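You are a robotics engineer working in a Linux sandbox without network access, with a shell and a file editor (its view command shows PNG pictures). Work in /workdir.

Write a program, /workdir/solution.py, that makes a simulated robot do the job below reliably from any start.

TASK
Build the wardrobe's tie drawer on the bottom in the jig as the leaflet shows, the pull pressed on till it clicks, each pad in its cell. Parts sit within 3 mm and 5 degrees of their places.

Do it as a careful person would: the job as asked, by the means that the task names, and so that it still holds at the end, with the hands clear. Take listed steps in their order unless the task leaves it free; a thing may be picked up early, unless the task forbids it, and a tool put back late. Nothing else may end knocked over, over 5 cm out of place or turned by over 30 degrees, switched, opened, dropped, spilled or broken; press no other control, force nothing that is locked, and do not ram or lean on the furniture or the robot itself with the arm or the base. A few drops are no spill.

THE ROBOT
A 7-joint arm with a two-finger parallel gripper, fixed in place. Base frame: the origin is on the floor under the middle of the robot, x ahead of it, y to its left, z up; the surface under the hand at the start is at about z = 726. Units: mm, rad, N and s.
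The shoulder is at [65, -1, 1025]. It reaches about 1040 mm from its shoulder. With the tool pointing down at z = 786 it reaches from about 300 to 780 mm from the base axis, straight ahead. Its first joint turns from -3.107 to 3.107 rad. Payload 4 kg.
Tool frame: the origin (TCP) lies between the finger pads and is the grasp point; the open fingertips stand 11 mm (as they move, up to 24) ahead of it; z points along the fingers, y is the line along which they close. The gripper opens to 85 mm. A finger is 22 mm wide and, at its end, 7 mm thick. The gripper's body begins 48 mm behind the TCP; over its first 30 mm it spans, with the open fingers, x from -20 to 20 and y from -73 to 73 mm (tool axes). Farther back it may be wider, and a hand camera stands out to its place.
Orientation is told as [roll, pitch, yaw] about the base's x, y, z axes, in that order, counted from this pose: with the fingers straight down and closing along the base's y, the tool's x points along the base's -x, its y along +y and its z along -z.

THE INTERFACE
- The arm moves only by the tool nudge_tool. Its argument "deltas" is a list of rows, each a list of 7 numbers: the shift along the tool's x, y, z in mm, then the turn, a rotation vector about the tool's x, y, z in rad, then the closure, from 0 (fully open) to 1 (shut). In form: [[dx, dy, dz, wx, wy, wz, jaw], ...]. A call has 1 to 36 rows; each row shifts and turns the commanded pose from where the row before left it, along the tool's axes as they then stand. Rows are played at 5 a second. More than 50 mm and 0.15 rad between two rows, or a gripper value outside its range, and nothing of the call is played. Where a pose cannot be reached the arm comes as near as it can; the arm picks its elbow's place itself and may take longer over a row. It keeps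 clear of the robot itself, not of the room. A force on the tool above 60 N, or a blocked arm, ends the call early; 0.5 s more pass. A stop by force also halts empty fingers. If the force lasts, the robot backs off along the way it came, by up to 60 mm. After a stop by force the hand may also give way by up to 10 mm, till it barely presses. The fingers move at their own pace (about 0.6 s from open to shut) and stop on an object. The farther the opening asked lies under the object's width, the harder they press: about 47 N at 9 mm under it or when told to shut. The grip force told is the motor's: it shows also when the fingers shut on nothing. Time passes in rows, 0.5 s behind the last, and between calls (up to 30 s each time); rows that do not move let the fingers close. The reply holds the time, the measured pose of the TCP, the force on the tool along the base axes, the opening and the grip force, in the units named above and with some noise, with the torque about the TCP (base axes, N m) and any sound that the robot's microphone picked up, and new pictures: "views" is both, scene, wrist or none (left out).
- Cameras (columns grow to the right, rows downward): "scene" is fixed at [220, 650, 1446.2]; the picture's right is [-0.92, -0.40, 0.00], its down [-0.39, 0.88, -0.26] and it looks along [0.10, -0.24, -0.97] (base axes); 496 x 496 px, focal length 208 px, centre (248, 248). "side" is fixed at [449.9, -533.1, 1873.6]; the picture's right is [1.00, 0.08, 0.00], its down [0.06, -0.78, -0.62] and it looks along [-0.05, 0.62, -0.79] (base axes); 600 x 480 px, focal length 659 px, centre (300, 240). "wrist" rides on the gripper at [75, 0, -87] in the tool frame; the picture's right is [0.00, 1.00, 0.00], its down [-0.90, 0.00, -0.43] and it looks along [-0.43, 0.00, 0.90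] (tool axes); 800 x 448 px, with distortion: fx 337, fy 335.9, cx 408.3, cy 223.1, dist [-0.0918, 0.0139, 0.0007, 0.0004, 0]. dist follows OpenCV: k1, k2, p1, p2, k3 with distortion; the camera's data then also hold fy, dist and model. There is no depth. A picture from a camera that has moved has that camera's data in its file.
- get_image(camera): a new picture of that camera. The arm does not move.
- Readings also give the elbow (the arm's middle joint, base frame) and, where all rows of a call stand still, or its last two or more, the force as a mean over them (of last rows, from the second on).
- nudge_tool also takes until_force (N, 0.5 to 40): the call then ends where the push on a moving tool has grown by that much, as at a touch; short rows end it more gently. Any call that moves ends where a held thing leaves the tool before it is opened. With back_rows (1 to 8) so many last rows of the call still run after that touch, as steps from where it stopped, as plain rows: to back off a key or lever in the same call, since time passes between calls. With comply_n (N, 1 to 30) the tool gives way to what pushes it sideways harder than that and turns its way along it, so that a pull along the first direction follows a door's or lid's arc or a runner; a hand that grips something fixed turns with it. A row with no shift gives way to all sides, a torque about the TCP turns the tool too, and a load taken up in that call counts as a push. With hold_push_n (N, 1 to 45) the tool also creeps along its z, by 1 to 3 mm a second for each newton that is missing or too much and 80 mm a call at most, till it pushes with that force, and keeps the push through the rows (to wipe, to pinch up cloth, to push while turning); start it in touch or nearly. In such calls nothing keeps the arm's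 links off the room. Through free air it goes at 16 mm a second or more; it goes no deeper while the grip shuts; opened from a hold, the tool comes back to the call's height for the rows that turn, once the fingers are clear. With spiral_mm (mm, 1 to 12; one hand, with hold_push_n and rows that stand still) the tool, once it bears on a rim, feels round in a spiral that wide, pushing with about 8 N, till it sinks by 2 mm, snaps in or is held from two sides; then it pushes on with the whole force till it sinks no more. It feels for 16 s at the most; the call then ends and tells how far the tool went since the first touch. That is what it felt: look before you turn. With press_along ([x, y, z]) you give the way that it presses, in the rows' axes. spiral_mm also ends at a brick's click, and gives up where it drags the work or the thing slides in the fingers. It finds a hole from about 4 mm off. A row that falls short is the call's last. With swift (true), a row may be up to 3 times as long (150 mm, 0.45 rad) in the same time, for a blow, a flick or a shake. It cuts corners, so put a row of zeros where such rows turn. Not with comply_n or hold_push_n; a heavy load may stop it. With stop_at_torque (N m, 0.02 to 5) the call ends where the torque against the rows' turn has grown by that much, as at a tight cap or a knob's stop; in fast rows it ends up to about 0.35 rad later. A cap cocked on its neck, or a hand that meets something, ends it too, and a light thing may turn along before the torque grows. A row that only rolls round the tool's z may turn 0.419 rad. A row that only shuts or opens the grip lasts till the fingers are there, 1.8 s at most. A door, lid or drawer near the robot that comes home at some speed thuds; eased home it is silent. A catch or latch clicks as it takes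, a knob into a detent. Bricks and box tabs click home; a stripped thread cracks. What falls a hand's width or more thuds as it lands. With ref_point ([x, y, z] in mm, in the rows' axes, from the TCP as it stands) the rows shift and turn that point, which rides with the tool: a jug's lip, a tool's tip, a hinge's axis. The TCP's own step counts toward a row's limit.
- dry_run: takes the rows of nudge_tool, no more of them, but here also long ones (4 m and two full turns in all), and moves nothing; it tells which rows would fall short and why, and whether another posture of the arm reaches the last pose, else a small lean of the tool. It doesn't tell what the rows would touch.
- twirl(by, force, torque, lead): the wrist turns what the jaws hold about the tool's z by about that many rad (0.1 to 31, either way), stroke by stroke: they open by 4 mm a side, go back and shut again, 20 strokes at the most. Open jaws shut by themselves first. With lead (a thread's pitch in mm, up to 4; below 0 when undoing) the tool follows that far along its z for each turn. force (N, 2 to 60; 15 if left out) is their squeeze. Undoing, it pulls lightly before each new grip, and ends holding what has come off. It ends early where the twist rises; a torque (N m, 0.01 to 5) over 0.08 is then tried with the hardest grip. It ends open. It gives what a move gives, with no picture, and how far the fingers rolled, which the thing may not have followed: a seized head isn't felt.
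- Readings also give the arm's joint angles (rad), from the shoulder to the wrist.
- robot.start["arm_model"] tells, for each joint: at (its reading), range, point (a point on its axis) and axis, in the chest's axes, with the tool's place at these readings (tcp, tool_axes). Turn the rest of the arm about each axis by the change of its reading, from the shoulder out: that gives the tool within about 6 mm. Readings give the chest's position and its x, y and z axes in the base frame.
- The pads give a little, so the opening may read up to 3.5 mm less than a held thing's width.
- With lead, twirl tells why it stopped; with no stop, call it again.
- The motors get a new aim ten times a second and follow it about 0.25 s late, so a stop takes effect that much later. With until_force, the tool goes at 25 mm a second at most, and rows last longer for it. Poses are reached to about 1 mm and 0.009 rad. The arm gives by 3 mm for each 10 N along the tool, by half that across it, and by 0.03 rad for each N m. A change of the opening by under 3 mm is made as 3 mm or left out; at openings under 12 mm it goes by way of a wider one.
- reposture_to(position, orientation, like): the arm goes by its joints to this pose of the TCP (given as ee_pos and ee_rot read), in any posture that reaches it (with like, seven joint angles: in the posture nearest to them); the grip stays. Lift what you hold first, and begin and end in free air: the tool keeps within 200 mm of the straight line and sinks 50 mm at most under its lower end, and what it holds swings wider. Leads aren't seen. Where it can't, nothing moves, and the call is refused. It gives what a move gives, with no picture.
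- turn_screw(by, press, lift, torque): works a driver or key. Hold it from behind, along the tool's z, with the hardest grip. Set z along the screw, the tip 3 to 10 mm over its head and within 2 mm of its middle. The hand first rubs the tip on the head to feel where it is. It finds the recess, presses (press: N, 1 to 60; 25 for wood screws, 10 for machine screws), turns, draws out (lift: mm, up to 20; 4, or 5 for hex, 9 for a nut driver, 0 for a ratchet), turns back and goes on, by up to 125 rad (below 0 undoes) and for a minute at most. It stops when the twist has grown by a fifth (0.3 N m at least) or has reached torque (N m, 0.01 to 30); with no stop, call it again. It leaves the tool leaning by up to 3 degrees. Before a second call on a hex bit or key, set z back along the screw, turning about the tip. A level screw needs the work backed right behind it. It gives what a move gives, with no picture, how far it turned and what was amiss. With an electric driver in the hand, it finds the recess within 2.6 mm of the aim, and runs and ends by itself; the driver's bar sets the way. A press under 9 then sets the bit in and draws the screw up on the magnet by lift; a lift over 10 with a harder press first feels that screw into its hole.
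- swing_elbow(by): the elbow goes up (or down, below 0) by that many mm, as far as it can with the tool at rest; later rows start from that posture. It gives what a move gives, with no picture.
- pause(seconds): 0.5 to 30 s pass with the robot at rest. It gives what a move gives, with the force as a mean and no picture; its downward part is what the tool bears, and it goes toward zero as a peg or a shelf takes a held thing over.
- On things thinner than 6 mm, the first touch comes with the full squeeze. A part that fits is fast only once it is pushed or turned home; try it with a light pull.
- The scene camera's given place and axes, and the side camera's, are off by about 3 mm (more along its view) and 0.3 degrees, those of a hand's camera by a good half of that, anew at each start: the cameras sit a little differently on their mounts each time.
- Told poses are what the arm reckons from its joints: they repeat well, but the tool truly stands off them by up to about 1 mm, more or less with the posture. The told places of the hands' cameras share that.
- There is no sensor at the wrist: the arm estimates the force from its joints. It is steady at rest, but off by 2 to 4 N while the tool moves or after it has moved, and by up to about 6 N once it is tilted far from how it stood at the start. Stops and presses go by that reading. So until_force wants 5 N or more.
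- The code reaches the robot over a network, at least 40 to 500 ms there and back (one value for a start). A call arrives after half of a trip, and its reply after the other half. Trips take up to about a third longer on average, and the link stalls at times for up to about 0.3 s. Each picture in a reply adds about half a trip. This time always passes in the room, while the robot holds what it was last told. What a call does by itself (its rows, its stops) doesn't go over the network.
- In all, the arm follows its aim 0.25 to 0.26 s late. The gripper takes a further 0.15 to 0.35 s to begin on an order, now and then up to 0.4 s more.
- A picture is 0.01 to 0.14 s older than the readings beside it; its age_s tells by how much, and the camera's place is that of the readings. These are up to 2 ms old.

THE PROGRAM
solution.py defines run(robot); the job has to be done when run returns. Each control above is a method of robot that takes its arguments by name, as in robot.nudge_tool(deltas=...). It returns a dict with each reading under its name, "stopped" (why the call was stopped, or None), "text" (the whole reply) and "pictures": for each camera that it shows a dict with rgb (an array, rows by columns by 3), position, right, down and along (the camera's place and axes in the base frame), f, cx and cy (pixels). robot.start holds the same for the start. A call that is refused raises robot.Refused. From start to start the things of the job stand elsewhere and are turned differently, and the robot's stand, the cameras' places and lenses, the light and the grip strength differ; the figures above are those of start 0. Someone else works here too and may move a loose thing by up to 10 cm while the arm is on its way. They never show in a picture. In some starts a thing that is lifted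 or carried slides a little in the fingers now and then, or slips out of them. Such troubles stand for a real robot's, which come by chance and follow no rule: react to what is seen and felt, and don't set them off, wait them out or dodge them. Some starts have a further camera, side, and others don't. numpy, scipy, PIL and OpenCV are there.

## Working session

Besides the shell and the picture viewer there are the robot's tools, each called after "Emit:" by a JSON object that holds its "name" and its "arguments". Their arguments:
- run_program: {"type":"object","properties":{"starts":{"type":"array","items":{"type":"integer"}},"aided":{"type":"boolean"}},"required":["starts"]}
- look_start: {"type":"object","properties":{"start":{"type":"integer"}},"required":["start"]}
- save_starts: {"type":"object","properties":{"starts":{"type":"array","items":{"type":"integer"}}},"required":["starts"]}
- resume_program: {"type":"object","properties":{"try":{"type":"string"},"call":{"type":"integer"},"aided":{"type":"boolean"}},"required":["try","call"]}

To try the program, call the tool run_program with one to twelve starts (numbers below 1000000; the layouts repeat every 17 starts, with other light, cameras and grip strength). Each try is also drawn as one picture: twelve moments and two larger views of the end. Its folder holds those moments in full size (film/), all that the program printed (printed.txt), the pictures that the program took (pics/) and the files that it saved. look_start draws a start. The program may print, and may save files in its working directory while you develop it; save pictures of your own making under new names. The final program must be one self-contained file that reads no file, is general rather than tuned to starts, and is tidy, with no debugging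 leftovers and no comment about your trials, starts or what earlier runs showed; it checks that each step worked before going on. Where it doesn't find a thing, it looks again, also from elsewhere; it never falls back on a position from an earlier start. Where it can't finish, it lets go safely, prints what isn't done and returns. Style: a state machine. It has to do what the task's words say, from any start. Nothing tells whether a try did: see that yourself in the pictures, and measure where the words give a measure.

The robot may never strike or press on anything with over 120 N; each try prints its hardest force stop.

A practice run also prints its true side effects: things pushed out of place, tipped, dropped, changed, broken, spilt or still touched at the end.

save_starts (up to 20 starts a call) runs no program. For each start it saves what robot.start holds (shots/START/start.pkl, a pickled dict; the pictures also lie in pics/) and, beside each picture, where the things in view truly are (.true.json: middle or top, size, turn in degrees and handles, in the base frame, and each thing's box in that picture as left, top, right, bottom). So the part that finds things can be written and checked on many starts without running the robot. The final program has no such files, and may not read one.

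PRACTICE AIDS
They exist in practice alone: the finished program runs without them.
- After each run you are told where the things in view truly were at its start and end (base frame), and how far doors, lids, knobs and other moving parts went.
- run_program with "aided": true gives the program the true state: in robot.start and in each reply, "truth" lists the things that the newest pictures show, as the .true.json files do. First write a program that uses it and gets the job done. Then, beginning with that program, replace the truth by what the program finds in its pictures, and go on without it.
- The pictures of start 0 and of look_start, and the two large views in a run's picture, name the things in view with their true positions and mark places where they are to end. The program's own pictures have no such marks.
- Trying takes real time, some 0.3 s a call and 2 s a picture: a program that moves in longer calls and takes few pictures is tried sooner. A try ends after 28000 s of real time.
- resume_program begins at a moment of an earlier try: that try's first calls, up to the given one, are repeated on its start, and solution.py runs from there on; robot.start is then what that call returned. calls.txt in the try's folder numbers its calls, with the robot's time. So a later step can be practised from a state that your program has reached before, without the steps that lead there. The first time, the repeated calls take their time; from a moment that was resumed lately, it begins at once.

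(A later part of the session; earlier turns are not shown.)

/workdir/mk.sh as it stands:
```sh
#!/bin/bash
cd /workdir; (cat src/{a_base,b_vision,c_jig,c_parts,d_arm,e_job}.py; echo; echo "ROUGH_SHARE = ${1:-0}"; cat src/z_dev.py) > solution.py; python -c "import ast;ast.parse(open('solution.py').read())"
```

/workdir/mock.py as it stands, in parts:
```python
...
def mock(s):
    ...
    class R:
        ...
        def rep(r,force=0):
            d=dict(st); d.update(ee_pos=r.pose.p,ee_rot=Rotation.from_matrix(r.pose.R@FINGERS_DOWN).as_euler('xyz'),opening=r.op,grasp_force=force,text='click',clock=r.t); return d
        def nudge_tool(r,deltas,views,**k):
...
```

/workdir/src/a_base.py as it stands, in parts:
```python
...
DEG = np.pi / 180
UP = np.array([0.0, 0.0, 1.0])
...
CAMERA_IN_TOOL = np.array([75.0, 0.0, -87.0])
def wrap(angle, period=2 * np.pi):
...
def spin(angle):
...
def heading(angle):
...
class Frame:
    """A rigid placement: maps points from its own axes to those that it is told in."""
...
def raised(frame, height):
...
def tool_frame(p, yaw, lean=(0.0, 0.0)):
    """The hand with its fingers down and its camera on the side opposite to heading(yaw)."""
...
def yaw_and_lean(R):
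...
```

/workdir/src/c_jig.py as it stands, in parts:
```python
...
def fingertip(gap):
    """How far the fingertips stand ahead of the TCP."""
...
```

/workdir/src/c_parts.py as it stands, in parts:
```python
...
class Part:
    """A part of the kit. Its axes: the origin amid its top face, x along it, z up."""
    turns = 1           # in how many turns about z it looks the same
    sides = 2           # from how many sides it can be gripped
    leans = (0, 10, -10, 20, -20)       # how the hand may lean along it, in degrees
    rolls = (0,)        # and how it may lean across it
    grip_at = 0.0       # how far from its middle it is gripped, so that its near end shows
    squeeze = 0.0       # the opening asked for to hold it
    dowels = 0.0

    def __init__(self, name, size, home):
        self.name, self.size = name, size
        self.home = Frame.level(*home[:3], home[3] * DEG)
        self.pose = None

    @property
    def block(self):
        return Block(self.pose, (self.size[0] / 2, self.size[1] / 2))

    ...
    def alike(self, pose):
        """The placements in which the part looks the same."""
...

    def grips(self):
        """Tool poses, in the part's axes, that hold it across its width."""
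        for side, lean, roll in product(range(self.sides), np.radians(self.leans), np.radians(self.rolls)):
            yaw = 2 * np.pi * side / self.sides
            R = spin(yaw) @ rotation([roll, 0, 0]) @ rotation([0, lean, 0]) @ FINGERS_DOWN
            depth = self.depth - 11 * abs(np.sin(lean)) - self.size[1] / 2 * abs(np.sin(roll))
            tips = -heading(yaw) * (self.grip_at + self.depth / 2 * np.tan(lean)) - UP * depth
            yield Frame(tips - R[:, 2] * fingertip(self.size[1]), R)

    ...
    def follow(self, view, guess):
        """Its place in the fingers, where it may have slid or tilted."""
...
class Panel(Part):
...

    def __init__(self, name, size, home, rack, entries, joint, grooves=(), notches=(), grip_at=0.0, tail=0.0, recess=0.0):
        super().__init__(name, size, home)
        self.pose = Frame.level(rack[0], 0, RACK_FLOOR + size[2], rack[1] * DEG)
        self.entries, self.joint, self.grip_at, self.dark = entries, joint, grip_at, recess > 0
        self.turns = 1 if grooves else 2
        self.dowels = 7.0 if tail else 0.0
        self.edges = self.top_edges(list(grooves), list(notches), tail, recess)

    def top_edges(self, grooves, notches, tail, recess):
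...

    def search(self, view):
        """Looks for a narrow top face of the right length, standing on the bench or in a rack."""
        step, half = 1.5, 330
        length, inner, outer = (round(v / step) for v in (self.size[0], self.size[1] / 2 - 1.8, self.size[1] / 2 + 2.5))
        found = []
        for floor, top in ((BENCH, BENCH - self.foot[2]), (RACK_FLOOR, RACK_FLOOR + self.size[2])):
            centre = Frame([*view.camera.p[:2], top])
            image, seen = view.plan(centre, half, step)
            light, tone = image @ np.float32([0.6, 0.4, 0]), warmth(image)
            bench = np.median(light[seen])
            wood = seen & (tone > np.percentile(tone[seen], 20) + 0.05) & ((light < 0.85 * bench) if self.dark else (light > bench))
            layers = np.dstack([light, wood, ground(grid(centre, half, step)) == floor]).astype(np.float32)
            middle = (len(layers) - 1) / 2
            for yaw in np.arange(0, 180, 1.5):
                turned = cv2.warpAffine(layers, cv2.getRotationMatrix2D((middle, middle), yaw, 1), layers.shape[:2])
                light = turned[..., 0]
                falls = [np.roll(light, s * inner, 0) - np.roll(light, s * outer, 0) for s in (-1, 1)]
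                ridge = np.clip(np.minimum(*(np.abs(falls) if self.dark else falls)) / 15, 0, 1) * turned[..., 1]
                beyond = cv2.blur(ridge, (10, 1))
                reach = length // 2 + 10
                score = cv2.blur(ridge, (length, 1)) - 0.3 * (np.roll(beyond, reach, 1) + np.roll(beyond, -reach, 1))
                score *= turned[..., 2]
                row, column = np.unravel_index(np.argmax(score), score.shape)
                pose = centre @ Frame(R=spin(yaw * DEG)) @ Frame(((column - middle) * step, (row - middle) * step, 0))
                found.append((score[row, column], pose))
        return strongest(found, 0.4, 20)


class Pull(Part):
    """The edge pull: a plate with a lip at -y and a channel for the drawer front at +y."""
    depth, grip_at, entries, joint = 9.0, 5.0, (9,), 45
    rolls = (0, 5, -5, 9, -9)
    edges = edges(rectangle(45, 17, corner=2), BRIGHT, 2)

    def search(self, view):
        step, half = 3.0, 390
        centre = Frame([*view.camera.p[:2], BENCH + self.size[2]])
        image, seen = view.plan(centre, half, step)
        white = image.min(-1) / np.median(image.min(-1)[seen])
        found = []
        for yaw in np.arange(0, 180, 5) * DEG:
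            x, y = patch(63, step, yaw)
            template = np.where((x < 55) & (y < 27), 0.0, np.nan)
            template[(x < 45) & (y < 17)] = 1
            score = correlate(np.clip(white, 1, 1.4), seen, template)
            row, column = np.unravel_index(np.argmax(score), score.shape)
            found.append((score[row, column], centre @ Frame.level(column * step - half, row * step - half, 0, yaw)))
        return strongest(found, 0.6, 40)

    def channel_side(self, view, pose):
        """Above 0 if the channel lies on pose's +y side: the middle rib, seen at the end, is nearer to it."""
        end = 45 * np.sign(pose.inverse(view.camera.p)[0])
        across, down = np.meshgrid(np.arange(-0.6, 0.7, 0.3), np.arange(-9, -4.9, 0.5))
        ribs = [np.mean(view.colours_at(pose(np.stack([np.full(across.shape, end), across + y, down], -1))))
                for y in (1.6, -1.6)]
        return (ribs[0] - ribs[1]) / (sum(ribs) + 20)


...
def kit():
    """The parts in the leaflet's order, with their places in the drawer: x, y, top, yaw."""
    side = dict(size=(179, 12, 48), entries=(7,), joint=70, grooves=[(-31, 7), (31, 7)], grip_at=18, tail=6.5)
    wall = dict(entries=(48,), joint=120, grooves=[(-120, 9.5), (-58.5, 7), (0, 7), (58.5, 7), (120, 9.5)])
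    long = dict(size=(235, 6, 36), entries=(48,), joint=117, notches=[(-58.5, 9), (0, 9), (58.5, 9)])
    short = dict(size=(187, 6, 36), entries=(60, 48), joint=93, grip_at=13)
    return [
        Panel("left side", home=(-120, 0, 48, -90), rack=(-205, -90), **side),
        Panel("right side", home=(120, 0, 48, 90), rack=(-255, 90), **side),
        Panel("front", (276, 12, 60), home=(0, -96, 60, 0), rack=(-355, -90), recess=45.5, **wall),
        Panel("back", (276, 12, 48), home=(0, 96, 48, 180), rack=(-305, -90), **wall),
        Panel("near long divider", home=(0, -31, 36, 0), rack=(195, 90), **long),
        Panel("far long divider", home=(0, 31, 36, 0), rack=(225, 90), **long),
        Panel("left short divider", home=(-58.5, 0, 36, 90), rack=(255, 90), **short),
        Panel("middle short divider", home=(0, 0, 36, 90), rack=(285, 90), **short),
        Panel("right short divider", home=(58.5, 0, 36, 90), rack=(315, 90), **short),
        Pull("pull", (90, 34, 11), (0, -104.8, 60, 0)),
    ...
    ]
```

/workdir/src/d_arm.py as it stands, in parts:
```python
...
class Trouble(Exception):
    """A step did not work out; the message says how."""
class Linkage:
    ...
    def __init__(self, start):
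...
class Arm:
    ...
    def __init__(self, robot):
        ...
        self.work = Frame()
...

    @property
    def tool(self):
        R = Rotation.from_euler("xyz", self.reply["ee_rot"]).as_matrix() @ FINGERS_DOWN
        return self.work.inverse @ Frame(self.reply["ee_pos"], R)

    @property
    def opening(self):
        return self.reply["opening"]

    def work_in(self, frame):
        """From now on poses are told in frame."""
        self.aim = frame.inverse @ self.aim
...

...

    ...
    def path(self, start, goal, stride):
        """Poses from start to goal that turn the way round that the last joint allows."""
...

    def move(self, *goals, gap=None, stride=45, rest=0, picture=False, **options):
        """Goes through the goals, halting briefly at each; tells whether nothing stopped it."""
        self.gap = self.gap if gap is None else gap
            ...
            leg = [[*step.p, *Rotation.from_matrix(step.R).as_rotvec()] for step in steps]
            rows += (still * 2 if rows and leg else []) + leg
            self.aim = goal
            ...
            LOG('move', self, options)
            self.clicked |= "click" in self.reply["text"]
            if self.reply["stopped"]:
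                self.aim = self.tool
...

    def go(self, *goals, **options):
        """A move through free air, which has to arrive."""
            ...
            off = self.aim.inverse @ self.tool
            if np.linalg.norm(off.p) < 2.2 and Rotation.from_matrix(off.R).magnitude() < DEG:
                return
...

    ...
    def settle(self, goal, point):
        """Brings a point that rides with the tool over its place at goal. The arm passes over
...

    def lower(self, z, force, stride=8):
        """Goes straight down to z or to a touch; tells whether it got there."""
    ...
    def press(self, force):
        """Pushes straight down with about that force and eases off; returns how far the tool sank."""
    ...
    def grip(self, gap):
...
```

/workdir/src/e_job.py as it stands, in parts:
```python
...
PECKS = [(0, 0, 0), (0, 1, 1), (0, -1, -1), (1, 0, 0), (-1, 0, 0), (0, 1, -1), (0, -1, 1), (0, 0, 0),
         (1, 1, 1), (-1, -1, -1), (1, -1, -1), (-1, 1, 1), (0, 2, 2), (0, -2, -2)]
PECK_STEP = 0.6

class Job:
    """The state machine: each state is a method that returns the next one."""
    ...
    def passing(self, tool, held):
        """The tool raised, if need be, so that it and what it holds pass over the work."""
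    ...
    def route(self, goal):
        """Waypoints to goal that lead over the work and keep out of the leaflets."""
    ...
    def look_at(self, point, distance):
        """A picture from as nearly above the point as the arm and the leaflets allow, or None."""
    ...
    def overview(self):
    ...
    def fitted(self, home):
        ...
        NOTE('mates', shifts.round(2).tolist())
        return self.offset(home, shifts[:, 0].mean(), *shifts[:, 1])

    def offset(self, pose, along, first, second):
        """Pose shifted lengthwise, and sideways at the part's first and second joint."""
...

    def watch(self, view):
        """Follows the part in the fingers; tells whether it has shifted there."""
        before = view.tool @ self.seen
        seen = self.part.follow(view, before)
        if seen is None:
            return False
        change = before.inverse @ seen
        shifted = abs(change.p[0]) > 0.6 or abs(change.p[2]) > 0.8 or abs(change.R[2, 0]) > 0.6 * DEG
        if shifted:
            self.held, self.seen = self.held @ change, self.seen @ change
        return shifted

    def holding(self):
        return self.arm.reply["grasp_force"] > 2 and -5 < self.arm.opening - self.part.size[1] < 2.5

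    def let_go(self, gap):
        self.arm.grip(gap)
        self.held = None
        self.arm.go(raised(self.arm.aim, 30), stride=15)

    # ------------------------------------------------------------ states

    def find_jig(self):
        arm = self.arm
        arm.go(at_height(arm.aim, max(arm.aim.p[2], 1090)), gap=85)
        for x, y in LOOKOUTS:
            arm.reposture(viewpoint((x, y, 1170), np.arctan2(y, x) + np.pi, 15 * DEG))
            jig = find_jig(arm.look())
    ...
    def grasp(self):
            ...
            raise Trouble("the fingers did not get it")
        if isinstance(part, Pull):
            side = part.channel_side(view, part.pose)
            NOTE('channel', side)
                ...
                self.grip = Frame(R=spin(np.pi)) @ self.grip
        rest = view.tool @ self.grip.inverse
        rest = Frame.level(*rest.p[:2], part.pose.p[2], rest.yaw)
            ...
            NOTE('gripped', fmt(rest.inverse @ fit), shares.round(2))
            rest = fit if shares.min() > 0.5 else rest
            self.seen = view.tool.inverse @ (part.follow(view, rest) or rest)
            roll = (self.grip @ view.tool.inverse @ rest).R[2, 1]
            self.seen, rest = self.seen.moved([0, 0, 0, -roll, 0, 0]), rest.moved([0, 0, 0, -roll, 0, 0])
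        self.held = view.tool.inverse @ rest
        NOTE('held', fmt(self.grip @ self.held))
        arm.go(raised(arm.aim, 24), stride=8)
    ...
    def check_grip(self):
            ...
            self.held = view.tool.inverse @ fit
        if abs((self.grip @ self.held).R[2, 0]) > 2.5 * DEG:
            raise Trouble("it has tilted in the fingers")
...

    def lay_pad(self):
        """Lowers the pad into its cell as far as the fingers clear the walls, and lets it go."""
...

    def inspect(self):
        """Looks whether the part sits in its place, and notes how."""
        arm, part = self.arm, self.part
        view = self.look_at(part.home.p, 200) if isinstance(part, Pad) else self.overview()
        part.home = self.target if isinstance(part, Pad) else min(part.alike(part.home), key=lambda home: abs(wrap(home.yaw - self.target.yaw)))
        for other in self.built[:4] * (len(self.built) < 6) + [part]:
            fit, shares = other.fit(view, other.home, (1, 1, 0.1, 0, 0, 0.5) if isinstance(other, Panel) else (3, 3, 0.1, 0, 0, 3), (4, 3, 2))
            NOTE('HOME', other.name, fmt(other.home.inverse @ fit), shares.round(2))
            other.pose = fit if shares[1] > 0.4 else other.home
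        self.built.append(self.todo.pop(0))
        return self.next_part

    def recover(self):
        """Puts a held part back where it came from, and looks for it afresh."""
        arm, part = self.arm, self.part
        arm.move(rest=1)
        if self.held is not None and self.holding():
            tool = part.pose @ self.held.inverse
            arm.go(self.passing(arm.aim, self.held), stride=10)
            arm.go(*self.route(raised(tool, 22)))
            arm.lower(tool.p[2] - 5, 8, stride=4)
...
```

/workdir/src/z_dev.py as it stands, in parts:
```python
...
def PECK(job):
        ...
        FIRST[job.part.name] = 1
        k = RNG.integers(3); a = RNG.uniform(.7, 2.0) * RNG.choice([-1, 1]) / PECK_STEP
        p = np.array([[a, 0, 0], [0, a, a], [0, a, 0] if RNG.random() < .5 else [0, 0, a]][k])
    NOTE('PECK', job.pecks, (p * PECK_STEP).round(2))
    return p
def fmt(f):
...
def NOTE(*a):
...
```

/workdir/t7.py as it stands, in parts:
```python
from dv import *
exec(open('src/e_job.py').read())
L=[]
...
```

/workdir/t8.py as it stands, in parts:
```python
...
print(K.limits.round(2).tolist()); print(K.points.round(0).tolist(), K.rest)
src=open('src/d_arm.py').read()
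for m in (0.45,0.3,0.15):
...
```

```bash
cd /workdir; cp -r src src_012; python - <<'E'
import re
def sub(f,a,b,n=1):
    s=open(f).read(); assert s.count(a)>=1,(f,a); open(f,'w').write(s.replace(a,b) if n==0 else s.replace(a,b,n))
f='src/d_arm.py'
sub(f,'''            self.clicked |= "click" in self.reply["text"]
''','''            self.clicked |= any(sound in str(self.reply.get("heard")) for sound in ("snap", "click"))
''')
sub(f,'np.linalg.norm(off.p) < 2.2 and','np.linalg.norm(off.p) < 3 and')
sub(f,'''    def work_in(self, frame):''','''    @property
    def give(self):
        """How far the tool is held up from its aim (mm), and tipped about its closing line (degrees)."""
        return np.array([self.tool.p[2] - self.aim.p[2], (self.aim.inverse @ self.tool).R[2, 0] / DEG])

    def caught(self, free):
        """Whether the arm gives more than it did in free air; this tells of a touch finer than its force."""
        NOTE('GIVE', (self.give - free).round(2))
        return bool(np.any(np.abs(self.give - free) > (1.5, 0.28)))

    def work_in(self, frame):''')
sub(f,'''    def move(self, *goals, gap=None, stride=45, rest=0, picture=False, **options):
        """Goes through the goals, halting briefly at each; tells whether nothing stopped it."""''','''    def move(self, *goals, gap=None, stride=45, halt=2, rest=0, picture=False, **options):
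        """Goes through the goals, halting briefly at each; tells whether nothing stopped it."""''')
sub(f,'(still * 2 if rows and leg else [])','(still * halt if rows and leg else [])')
sub(f,'''    def lower(self, z, force, stride=8):''','''    def wiggle(self, radius, sink):
        """Goes once round a small level circle and back to its middle, that much lower."""
        middle = raised(self.aim, -sink)
        circle = [Frame(middle.p + radius * heading(middle.yaw + angle), middle.R) for angle in np.arange(10) * np.pi / 4]
        self.move(*circle, middle, halt=0, rest=1)

    def lower(self, z, force, stride=8):''')
f='src/c_parts.py'
sub(f,'''    def __init__(self, name, size, home, rack, entries, joint, grooves''','''    def __init__(self, name, size, home, rack, entry, joint, grooves''')
sub(f,'self.entries, self.joint, self.grip_at, self.dark = entries, joint','self.entry, self.joint, self.grip_at, self.dark = entry, joint')
sub(f,'depth, grip_at, entries, joint = 9.0, 5.0, (9,), 45','depth, grip_at, entry, joint = 9.0, 5.0, (9, 3), 45')
sub(f,'entries=(7,)','entry=(7, 2)'); sub(f,'entries=(48,)','entry=(48, 40)',0); sub(f,'entries=(60, 48)','entry=(60, 40)')
sub(f,'''np.meshgrid(np.arange(-0.6, 0.7, 0.3), np.arange(-9, -4.9, 0.5))''','''np.meshgrid([-0.5, 0, 0.5], np.arange(-7, -2.9, 0.5))''')
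sub(f,'''    def search(self, view):
        step, half = 3.0, 390''','''    def grips(self):
        """Only those from which the camera sees the ribs at its end."""
        return [grip for grip in super().grips() if abs(grip(CAMERA_IN_TOOL)[0]) > 56]

    def search(self, view):
        step, half = 3.0, 390''')
sub(f,'''    dowels = 0.0
''','''    dowels = 0.0
    outward = 0.0       # how far towards its -y it is set in, to clear the ends that it joins
''')
sub(f,'''        self.dowels = 7.0 if tail else 0.0
''','''        self.dowels = 7.0 if tail else 0.0
        self.outward = 0.55 if recess else 0.25 if grooves and not tail else 0.0
''')
s=open('src/e_job.py').read()
a=s.index('PECKS = '); b=s.index('class Job')
s=s[:a]+'''PECKS = [(0, 0, 0), (0, 0.8, -0.8), (0, -0.8, 0.8), (1.5, 0, 0), (-1.5, 0, 0), (0, 1.5, 1.5), (0, -1.5, -1.5)]


'''+s[b:]
s=s.replace("return self.offset(home, shifts[:, 0].mean(), *shifts[:, 1])","return self.offset(home, shifts[:, 0].mean(), *(shifts[:, 1] - self.part.outward))")
a=s.index('    def watch(self, view):'); b=s.index('    def holding(self):')
s=s[:a]+'''    def watch(self, view):
        """Follows the part if it has slid in the fingers; gripped in its middle, it slides straight down."""
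        before = view.tool @ self.seen
        change = before.inverse @ (self.part.follow(view, before) or before)
        if abs(change.p[2]) > 1.8 or abs(change.R[2, 0]) > 1.3 * DEG:
            if not self.part.grip_at and abs(change.R[2, 0]) < 1.3 * DEG:
                change = Frame(change.p * UP)
            NOTE('SLID', fmt(change))
            self.held, self.seen = self.held @ change, self.seen @ change

'''+s[b:]
a=s.index('    def let_go(self, gap):'); b=s.index('    # ------------------------------------------------------------ states')
s=s[:a]+'''    def let_go(self, gap):
        self.arm.grip(gap)
        self.held = None
        self.arm.go(raised(self.arm.aim, 30), stride=15)

    def touch_top(self, point, yaw):
        """Sets the shut fingertips on a point."""
        tool = tool_frame(point + UP * fingertip(0), yaw)
        self.arm.go(*self.route(raised(tool, 12)), gap=0, rest=2)
        self.arm.lower(tool.p[2] - 5, 6, stride=3)

'''+s[b:]
a=s.index('        if isinstance(part, Pull):\n            side'); b=s.index('        rest = view.tool @ self.grip.inverse')
s=s[:a]+s[b:]
s=s.replace('''            rest = fit if shares.min() > 0.5 else rest
''','''            rest = fit if shares.min() > 0.5 else rest
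            NOTE('channel', isinstance(part, Pull) and part.channel_side(view, rest))
            if isinstance(part, Pull) and part.channel_side(view, rest) < 0:
                about = Frame(R=spin(np.pi))
                rest, part.pose, self.grip = rest @ about, part.pose @ about, about @ self.grip
''')
a=s.index('        if abs((self.grip @ self.held).R[2, 0]) > 2.5'); b=s.index('    def lay_pad(self):')
s=s[:a]+'''        if abs((self.grip @ self.held).R[2, 0]) > 8 * DEG:
            raise Trouble("it has tilted in the fingers")
        arm.go(self.passing(self.target @ self.held.inverse, self.held))
        return self.enter

    def enter(self):
        """Feels the part into its joints. Where it catches it is wiggled, or else lifted for another go."""
        arm, part = self.arm, self.part
        tool = self.offset(self.target, *PECK(self)) @ self.held.inverse
        over = raised(tool, part.entry[0] + 6)
        arm.go(over, stride=15)
        arm.settle(over, self.held(part.foot))
        NOTE('lined', fmt(self.target.inverse @ arm.tool @ self.held @ Frame(part.foot)))
        free, wiggles = arm.give, [1.6, 2.4, 2.0]
        while arm.aim.p[2] > tool.p[2] + part.entry[1] + 1:
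            arm.move(raised(arm.aim, -2))
            while arm.caught(free):
                NOTE('CAUGHT', round(arm.aim.p[2] - tool.p[2], 1), (arm.give - free).round(2))
                if not wiggles:
                    arm.go(raised(over, 4), stride=6)
                    self.pecks += 1
                    if self.pecks % len(PECKS) == 0:
                        raise Trouble("it does not enter its joints")
                    return self.check_grip
                arm.wiggle(wiggles.pop(0), 1.2 if abs(arm.give[0] - free[0]) < 2.5 else 0)
        return self.press_pull if isinstance(part, Pull) else self.seat

    def seat(self):
        """Pushes the panel down until a firm push takes it no further."""
        arm, part = self.arm, self.part
        home = (self.target @ self.held.inverse).p[2]
        arm.lower(home, 15, stride=5)
        for _ in range(6):
            if arm.press(28) < 1 or arm.tool.p[2] < home - 2:
                break
        NOTE('SEATED', fmt(self.target.inverse @ arm.tool @ self.held))
        if arm.tool.p[2] - home > min(part.entry[0] / 2, 10):
            self.pecks += 1
            raise Trouble("it does not go home")
        self.let_go(part.gap)
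        return self.inspect

    def press_pull(self):
        """Presses the pull till it clicks: in the grip, then harder with the fingertips on its top."""
        arm, part = self.arm, self.part
        arm.clicked = False
        arm.lower((self.target @ self.held.inverse).p[2], 8, stride=3)
        arm.press(24)
        NOTE('SEATED', fmt(self.target.inverse @ arm.tool @ self.held), arm.clicked)
        part.pose = self.target
        self.let_go(part.gap)
        if not arm.clicked:
            self.touch_top(self.target((0, part.CHANNEL, 0)), yaw_and_lean(arm.aim.R)[0])
            for force in (30, 42, 52):
                if not arm.clicked:
                    arm.press(force)
            arm.go(raised(arm.aim, 30), stride=15)
        if not arm.clicked:
            raise Trouble("it does not click")
        return self.inspect

'''+s[b:]
a=s.index('    def inspect(self):'); b=s.index('    def recover(self):')
s=s[:a]+'''    def inspect(self):
        """Looks whether the part sits in its place, and notes how."""
        arm, part = self.arm, self.part
        view = self.look_at(part.home.p, 200) if isinstance(part, Pad) else self.overview()
        part.home = min(part.alike(part.home), key=lambda home: abs(wrap(home.yaw - self.target.yaw)))
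        for other in self.built[:4] * (len(self.built) < 6) + [part]:
            fit, shares = other.fit(view, other.home, (1, 1, 0.1, 0, 0, 0.5) if isinstance(other, Panel) else (3, 3, 0.1, 0, 0, 3), (4, 3, 2))
            NOTE('HOME', other.name, fmt(other.home.inverse @ fit), shares.round(2))
            other.pose = fit if shares[1] > 0.4 else other.home
        self.built.append(self.todo.pop(0))
        return self.next_part

'''+s[b:]
s=s.replace('''        arm.move(rest=1)
        if self.held is not None and self.holding():
            tool = part.pose @ self.held.inverse
            arm.go(self.passing(arm.aim, self.held), stride=10)''','''        arm.move(rest=1)
        NOTE('DROP', not self.holding() and self.held is not None and fmt(arm.tool @ self.held))
        if self.held is not None and self.holding():
            tool = part.pose @ self.held.inverse
            arm.go(self.passing(arm.aim, self.held), stride=6)''')
open('src/e_job.py','w').write(s)
sub('src/c_parts.py','''    rolls = (0, 5, -5, 9, -9)
''','''    rolls = (0, 5, -5, 9, -9)
    CHANNEL = 8.8
''')
sub('src/z_dev.py',' / PECK_STEP',''); sub('src/z_dev.py','(p * PECK_STEP)','p')
E
sed -n '/def grasp/,/def check_grip/p' src/e_job.py; grep -n "heard" runs/012_start31/notes.txt | head -3 | cut -c1-50,150-; cat > an.py <<'E'
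import sys,glob,re
run=sys.argv[1]; only=sys.argv[2:] 
for d in sorted(glob.glob(f'runs/{run}_*'),key=lambda d:int(d.split('start')[1])):
    if only and d.split('start')[1] not in only: continue
    L=open(d+'/notes.txt').read().split('\n'); part=None; out='== %s %s '%(d.split('start')[1],'R' if 'True' in L[0] else '')
    for l in L:
        v=[float(x) for x in re.findall(r'-?\d+\.\d*',l)]
        if l.startswith('##'):
            p=' '.join(l.split()[2:])
            if p!=part: part=p; out+=' | '+''.join(w[0] for w in p.split()[:-1])+(p.split()[-1][:2] if p else '')+':'
        elif l.startswith('lined') and (abs(v[0])>.5 or abs(v[1])>.5 or abs(v[5])>.2): out+='[%.1f %.1f %.2f]'%(v[0],v[1],v[5])
        elif l.startswith('CAUGHT'): out+=' c%.0f:%.1f/%.1f'%tuple(v)
        elif l.startswith('PECK') and l.split()[1]!='0': out+=' P'
        elif l.startswith('SLID'): out+=' S(%.1f,%.1f,%.1f)'%(v[0],v[2],v[4])
        elif l.startswith('SEATED') and (abs(v[2])>1.5 or 'False' in l): out+=' =%.1f'%v[2]+(' noclick' if 'False' in l else '')
        elif l.startswith('TROUBLE'): out+=' !'+('left' if 'left the' in l else l.split()[-1][:7])
        elif l.startswith('DROP') and v: out+='@(%.0f,%.0f,%.0f)'%tuple(v[:3])
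        elif l.startswith('Traceback'): out+=' EXC'
    print(out[:900])
E
./mk.sh 0.7; sed -i "s/text='click'/text='',heard='snap'/" mock.py; python mock.py 0 1 5
```

```text
    def grasp(self):
        arm, part = self.arm, self.part
        tool = part.pose @ self.grip
        arm.go(raised(tool, part.depth + 8), stride=20)
        if not arm.lower(tool.p[2], 10) and arm.tool.p[2] > tool.p[2] + 3:
            raise Trouble("the fingers met something")
        arm.grip(part.squeeze)
        view = arm.look()
        if not self.holding():
            raise Trouble("the fingers did not get it")
        rest = view.tool @ self.grip.inverse
        rest = Frame.level(*rest.p[:2], part.pose.p[2], rest.yaw)
        rest = rest @ Frame(rest.inverse(part.pose.p) * np.abs(rest.R.T @ view.tool.R[:, 0]).round() * [1, 1, 0])
        if not isinstance(part, Pad):
            fit, shares = part.fit(view, rest, (1, 0.5, 0.1, 0, 0, 0.3), (5, 3, 2))
            NOTE('gripped', fmt(rest.inverse @ fit), shares.round(2))
            rest = fit if shares.min() > 0.5 else rest
            NOTE('channel', isinstance(part, Pull) and part.channel_side(view, rest))
            if isinstance(part, Pull) and part.channel_side(view, rest) < 0:
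                about = Frame(R=spin(np.pi))
                rest, part.pose, self.grip = rest @ about, part.pose @ about, about @ self.grip
            self.seen = view.tool.inverse @ (part.follow(view, rest) or rest)
            roll = (self.grip @ view.tool.inverse @ rest).R[2, 1]
            self.seen, rest = self.seen.moved([0, 0, 0, -roll, 0, 0]), rest.moved([0, 0, 0, -roll, 0, 0])
        self.held = view.tool.inverse @ rest
        NOTE('held', fmt(self.grip @ self.held))
        arm.go(raised(arm.aim, 24), stride=8)
        return self.lay_pad if isinstance(part, Pad) else self.check_grip

    def check_grip(self):
864:  t=579.9 [   2.9 -104.6   74.8] yaw -179.9 [ 
891:  t=600.7 [-178.2   38.   101.2] yaw -153.7 [ so far:3
The drawer is built.
0 time 516 pics 92
right watch cushion: it is nowhere to be seen
right watch cushion: it is nowhere to be seen
Not done: right watch cushion, near ring pad, far ring pad
1 time 445 pics 80
The drawer is built.
5 time 487 pics 88
```

Emit:
{"name": "run_program", "arguments": {"starts": [34,35,36,37,38,39,40,41,42,43,44,45], "aided": true}}

```text
Error executing tool 'run_program': timeout
```

```bash
cd /workdir; ls runs | tail -15; for d in runs/013_*; do echo $d $(ls $d | tr '\n' ' '); done; ps aux --sort=-%cpu | head -8
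```

```text
012_start31
012_start32
012_start33
013_start34
013_start35
013_start36
013_start37
013_start38
013_start39
013_start40
013_start41
013_start42
013_start43
013_start44
013_start45
runs/013_start34 calls.txt film film.png notes.txt pics printed.txt solution.py views.pkl
runs/013_start35 calls.txt film film.png notes.txt pics printed.txt solution.py views.pkl
runs/013_start36 pics printed.txt solution.py
runs/013_start37 calls.txt film film.png notes.txt pics printed.txt solution.py views.pkl
runs/013_start38 calls.txt film film.png notes.txt pics printed.txt solution.py views.pkl
runs/013_start39 pics printed.txt solution.py
runs/013_start40 calls.txt film film.png notes.txt pics printed.txt solution.py views.pkl
runs/013_start41 calls.txt film film.png notes.txt pics printed.txt solution.py views.pkl
runs/013_start42 pics printed.txt solution.py
runs/013_start43 calls.txt film film.png notes.txt pics printed.txt solution.py views.pkl
runs/013_start44 pics printed.txt solution.py
runs/013_start45 pics printed.txt solution.py
USER       PID %CPU %MEM    VSZ   RSS TTY      STAT START   TIME COMMAND
root         1  0.6  0.3  65748 13400 ?        S<Ll 07:37   4:40 /process_api --firecracker-init --addr 0.0.0.0:2024 --max-ws-buffer-size 32768 --block-local-connections --log-vsock-port 5002 --control-vsock-port 5001 --listen-vsock-port 2024 --tcp-readiness-only --auth-required
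root      4205  0.1  0.0      0     0 ?        I    19:09   0:00 [kdamond.0]
root        15  0.0  0.0      0     0 ?        I    07:37   0:04 [rcu_preempt]
root      4075  0.0  0.0      0     0 ?        I    17:14   0:00 [kworker/1:1-events]
root      4088  0.0  0.0      0     0 ?        I    18:17   0:00 [kworker/0:0-virtio_vsock]
root        41  0.0  0.0      0     0 ?        S    07:37   0:01 [kcompactd0]
```

```bash
cd /workdir; for s in 36 39 42 44 45; do d=runs/013_start$s; echo == $s $(ls $d/pics | wc -l) $(du -sh $d | cut -f1); ls -l --time-style=full-iso $d/pics | awk '{print $7,$9}' | sort | sed -n '2p;$p' | cut -c1-8,19-; sort $d/printed.txt | uniq -c | sort -rn | head -5 | cut -c1-200; done; for s in 34 35 37 38 40 41 43; do d=runs/013_start$s; echo == $s $(ls $d/pics | wc -l) $(stat -c %y $d/notes.txt | cut -c12-19) $(tail -1 $d/calls.txt | cut -c1-60);  cat $d/printed.txt | cut -c1-160 | head -8; done; df -h /workdir | tail -1
```

```text
== 36 17542 4.6G
00:00:00 000_scene.json
00:00:00 999_wrist.png
== 39 9716 2.6G
00:00:00 000_scene.json
00:00:00 999_wrist.png
      1 middle watch cushion: the hand was stopped on its way (stopped in row 11: the held thing left the tool; the commanded pose is now the measured one)
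      1 left watch cushion: it does not enter its cell
== 42 12422 3.1G
00:00:00 000_scene.json
00:00:00 999_wrist.png
      1 left watch cushion: it does not enter its cell
== 44 17254 4.2G
00:00:00 000_scene.json
00:00:00 998_wrist.png
      1 near long divider: it does not go home
== 45 12408 3.2G
00:00:00 000_scene.json
00:00:00 999_wrist.png
      1 right short divider: the hand was stopped on its way (stopped in row 1: the held thing left the tool; the commanded pose is now the measured one)
== 34 292 11:10:31 466 984.9 s nudge_tool
near ring pad: it does not enter its cell
The drawer is built.
== 35 116 10:41:43 141 293.2 s nudge_tool
back: the hand did not reach its place
back: it is nowhere to be seen
back: it is nowhere to be seen
Not done: back, near long divider, far long divider, left short divider, middle short divider, right short divider, pull, left watch cushion, middle watch cushi
== 37 238 11:02:12 416 772.3 s nudge_tool
far ring pad: it is nowhere to be seen
far ring pad: it is nowhere to be seen
Not done: far ring pad
== 38 182 11:07:35 440 784.9 s nudge_tool
front: the hand was stopped on its way (stopped in row 3: the held thing left the tool; the commanded pose is now the measured one)
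left watch cushion: the hand was stopped on its way (stopped in row 18: the held thing left the tool; the commanded pose is now the measured one)
middle watch cushion: it does not enter its cell
middle watch cushion: it does not enter its cell
middle watch cushion: it does not enter its cell
middle watch cushion: it does not enter its cell
middle watch cushion: it does not enter its cell
middle watch cushion: the hand was stopped on its way (stopped in row 5: the held thing left the tool; the commanded pose is now the measured one)
== 40 204 11:05:09 419 788.6 s nudge_tool
near ring pad: it does not enter its cell
The drawer is built.
== 41 278 11:01:18 415 766.2 s nudge_tool
far ring pad: the fingers met something
The drawer is built.
== 43 5748 13:51:07 3185 8744.7 s nudge_tool
near ring pad: it does not enter its cell
far ring pad: the hand was stopped on its way (stopped in row 8: the held thing left the tool; the commanded pose is now the measured one)
far ring pad: it does not enter its cell
The drawer is built.
/dev/vda        252G   22G   60G  27% /
```

```bash
cd /workdir; sed -i "s|    L=open(d+'/notes.txt')|    if not glob.glob(d+'/notes.txt'): continue\n    L=open(d+'/notes.txt')|" an.py; python an.py 013
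```

```text
== 34 R  | lsi:[-0.2 -1.4 -0.04] c3:2.7/-0.1 c3:2.6/-0.2 | rsi:[0.0 0.8 -0.67] | fr:[-1.3 -0.2 -0.08] | ba:[-1.1 -0.2 -0.00] | nldi:[-0.1 -0.9 -0.43] | fldi:[1.3 0.1 0.06] c44:1.4/-0.6 | lsdi:[-0.3 -0.8 0.63] c56:1.5/0.3 c55:1.2/0.5 c54:1.3/0.5 c52:1.5/0.5 P[-0.2 0.2 -0.42] =-1.6 | msdi:[0.3 -0.5 -0.39] | rsdi:[0.8 0.2 0.11] c44:2.4/-0.5 c43:2.6/-0.8 c41:2.3/-0.2 | pu:[1.1 0.1 0.03] =0.6 noclick | lwcu: | mwcu: | rwcu: | nrpa: !cell | frpa: | []:
== 35   | lsi: | rsi: | fr: c44:-1.0/-0.3 | ba: !place !seen !seen
== 37   | lsi: | rsi: | fr: | ba: c44:1.7/-0.2 | nldi: | fldi: | lsdi: | msdi: | rsdi: | pu: | lwcu: | mwcu: | rwcu: | nrpa: | frpa: !seen !seen
== 38 R  | lsi:[-0.1 1.6 0.11] | rsi:[1.8 0.2 0.05] c5:2.9/0.0 c5:2.9/-0.2 | fr: !left@(-353,-1,79)[-1.9 -0.1 -0.03] c46:1.5/-0.4 c43:2.6/-0.5 c43:1.7/-0.1 c42:2.0/-0.1 S(0.9,0.3,2.9) P[-0.0 -0.3 -0.40] c42:1.4/0.4 | ba:[-1.2 -0.3 0.11] c50:1.6/-0.5 =7.5 | nldi:[-0.1 1.5 0.07] c44:1.6/-0.5 c41:1.9/-0.6 | fldi:[1.3 0.0 -0.08] c42:2.5/-0.5 | lsdi:[-0.2 0.6 0.38] c46:1.2/-0.5 c45:2.2/-0.6 | msdi:[-0.2 -0.5 0.22] | rsdi:[-1.0 -0.1 -0.08] | pu: S(-0.2,-4.2,-0.2)[-0.0 0.1 0.42] c5:3.0/-0.3 c5:3.0/-0.3 =2.1 noclick | lwcu: !left@(-88,-61,109) | mwcu: !cell !cell !cell !cell !cell !left@(115,-97,110)
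== 40   | lsi: | rsi: | fr: | ba: c42:0.3/0.4 | nldi: | fldi: c42:1.6/-0.6 | lsdi: | msdi: | rsdi: | pu: =1.5 noclick | lwcu: | mwcu: | rwcu: | nrpa: !cell | frpa: | []:
== 41   | lsi: | rsi: | fr: | ba: | nldi: | fldi: | lsdi: | msdi: | rsdi: | pu: =2.5 noclick | lwcu: | mwcu: | rwcu: | nrpa: | frpa: !somethi | []:
== 43   | lsi: | rsi: | fr: | ba: =3.3 | nldi: | fldi: | lsdi: | msdi: | rsdi: | pu: | lwcu: | mwcu: | rwcu: | nrpa: !cell | frpa: !left@(79,130,104) !cell | []:
```

```bash
cd /workdir; grep "^##" runs/013_start43/notes.txt | cut -c4- | awk '{c[$0]++} END{for(k in c) if(c[k]>3) print c[k],k}'; grep -n "^## approach" runs/013_start43/notes.txt | sed -n '100p' ; n=$(grep -n "^## approach" runs/013_start43/notes.txt | sed -n '100p' | cut -d: -f1); sed -n "$n,$((n+22))p" runs/013_start43/notes.txt | cut -c1-150; python - <<'E'
import cv2,glob,re,numpy as np
L=[]
for s in (36,39,42,44,45):
    fs=sorted(glob.glob(f'runs/013_start{s}/pics/*_wrist.png'),key=lambda f:int(f.split('/')[-1].split('_')[0]))
    for f in fs[600:603]:
        im=cv2.resize(cv2.imread(f),None,fx=.55,fy=.55,interpolation=cv2.INTER_AREA); cv2.putText(im,f'{s} '+f.split('/')[-1][:4],(4,14),0,.5,(0,255,255),1); L.append(im)
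cv2.imwrite('tmp/m.png',np.vstack([np.hstack(L[i:i+3]) for i in range(0,15,3)]))
E
```

```text
845 approach far ring pad
843 search far ring pad
1869:## approach far ring pad
## approach far ring pad
grips [53.3, 55.3, 56.7, 59.5, 60.4] (77.32 155.21 9.08 | -0.00 -0.00 -22.59)
  t=1441.2 [ 78.1 156.1  75.4] yaw -112.4 [-0.1 -0.3] off [ 0.7  0.9 -2.2] F [0. 0. 2.] M [ 0.07 -0.15  0.15] op 60.8 0.1  
  view 376
measure (-0.02 0.27 0.26 | 0.00 0.00 0.48) [0.43 0.75]
## search far ring pad
  t=1444.7 [ 79.8 125.2 156.5] yaw -87.0 [25.   1.3] off [ 1.   1.2 -1.9] F [ 0. -1.  1.] M [0.1  0.12 0.05] op 84.8 0.0  
  view 377
  t=1445.8 [ 79.7 125.  136.5] yaw -87.0 [24.9  1.3] off [ 0.9  1.1 -1.9] F [-0. -1.  1.] M [ 0.08 -0.11  0.08] op 84.8 0.0  
  view 378
measure (-0.03 0.33 0.08 | -0.00 -0.00 0.02) [0.57 1.  ]
## approach far ring pad
grips [53.3, 55.3, 56.7, 59.5, 60.4] (77.19 155.31 9.08 | -0.00 -0.00 -22.47)
  t=1450.7 [ 78.  155.6  76. ] yaw -112.3 [-0.1 -0.2] off [ 0.8  0.3 -1.6] F [-0. -0.  2.] M [ 0.16 -0.08  0.09] op 60.8 0.3  
  view 379
measure (0.14 -0.18 0.29 | 0.00 -0.00 0.08) [0.46 0.82]
## search far ring pad
  t=1454.1 [ 79.9 125.4 156.8] yaw -86.8 [25.   1.2] off [ 1.2  1.3 -1.6] F [-2. -1. -0.] M [ 0.22 -0.11 -0.  ] op 84.8 0.1  
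  view 380
  t=1455.2 [ 79.5 124.4 136. ] yaw -86.9 [24.9  1.1] off [ 0.8  0.8 -2.4] F [-0. -2.  0.] M [0.22 0.15 0.39] op 84.8 0.0  
  view 381
measure (-0.05 0.37 0.07 | 0.00 -0.00 -0.82) [0.64 1.  ]
## approach far ring pad
```

View /workdir/tmp/m.png

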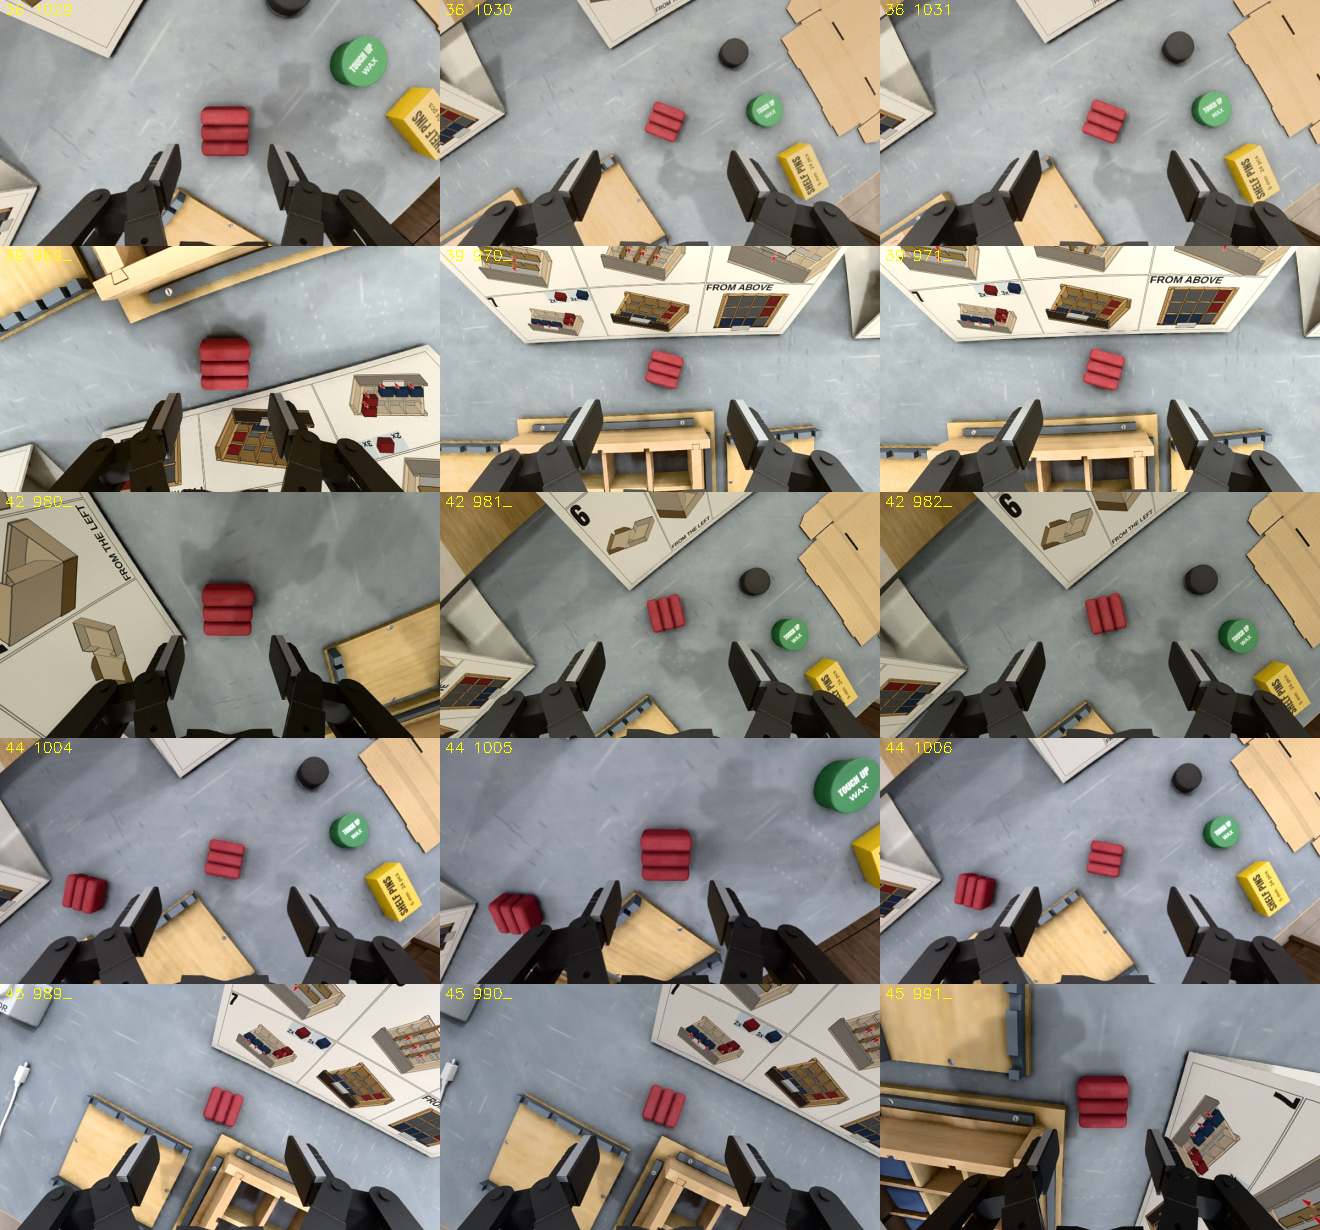

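```bash
cd /workdir; for s in 36 39 42 44 45; do python - $s <<'E'
import sys,glob,os
for f in glob.glob(f'runs/013_start{sys.argv[1]}/pics/*'):
    if int(os.path.basename(f).split('_')[0])>650: os.remove(f)
E
done; df -h /workdir | tail -1; python -c "
import cv2
print(cv2.imread('runs/013_start34/film.png').shape)"; ls runs/013_start34/film; ls runs/013_start34/pics | tail -8
```

```text
/dev/vda        252G  5.3G   76G   7% /
(1000, 1280, 3)
00_0s.png
01_39s.png
02_76s.png
03_113s.png
04_158s.png
05_221s.png
06_345s.png
07_478s.png
08_628s.png
09_736s.png
10_861s.png
11_985s.png
516_wrist.json
516_wrist.png
518_wrist.json
518_wrist.png
522_wrist.json
522_wrist.png
523_wrist.json
523_wrist.png
```

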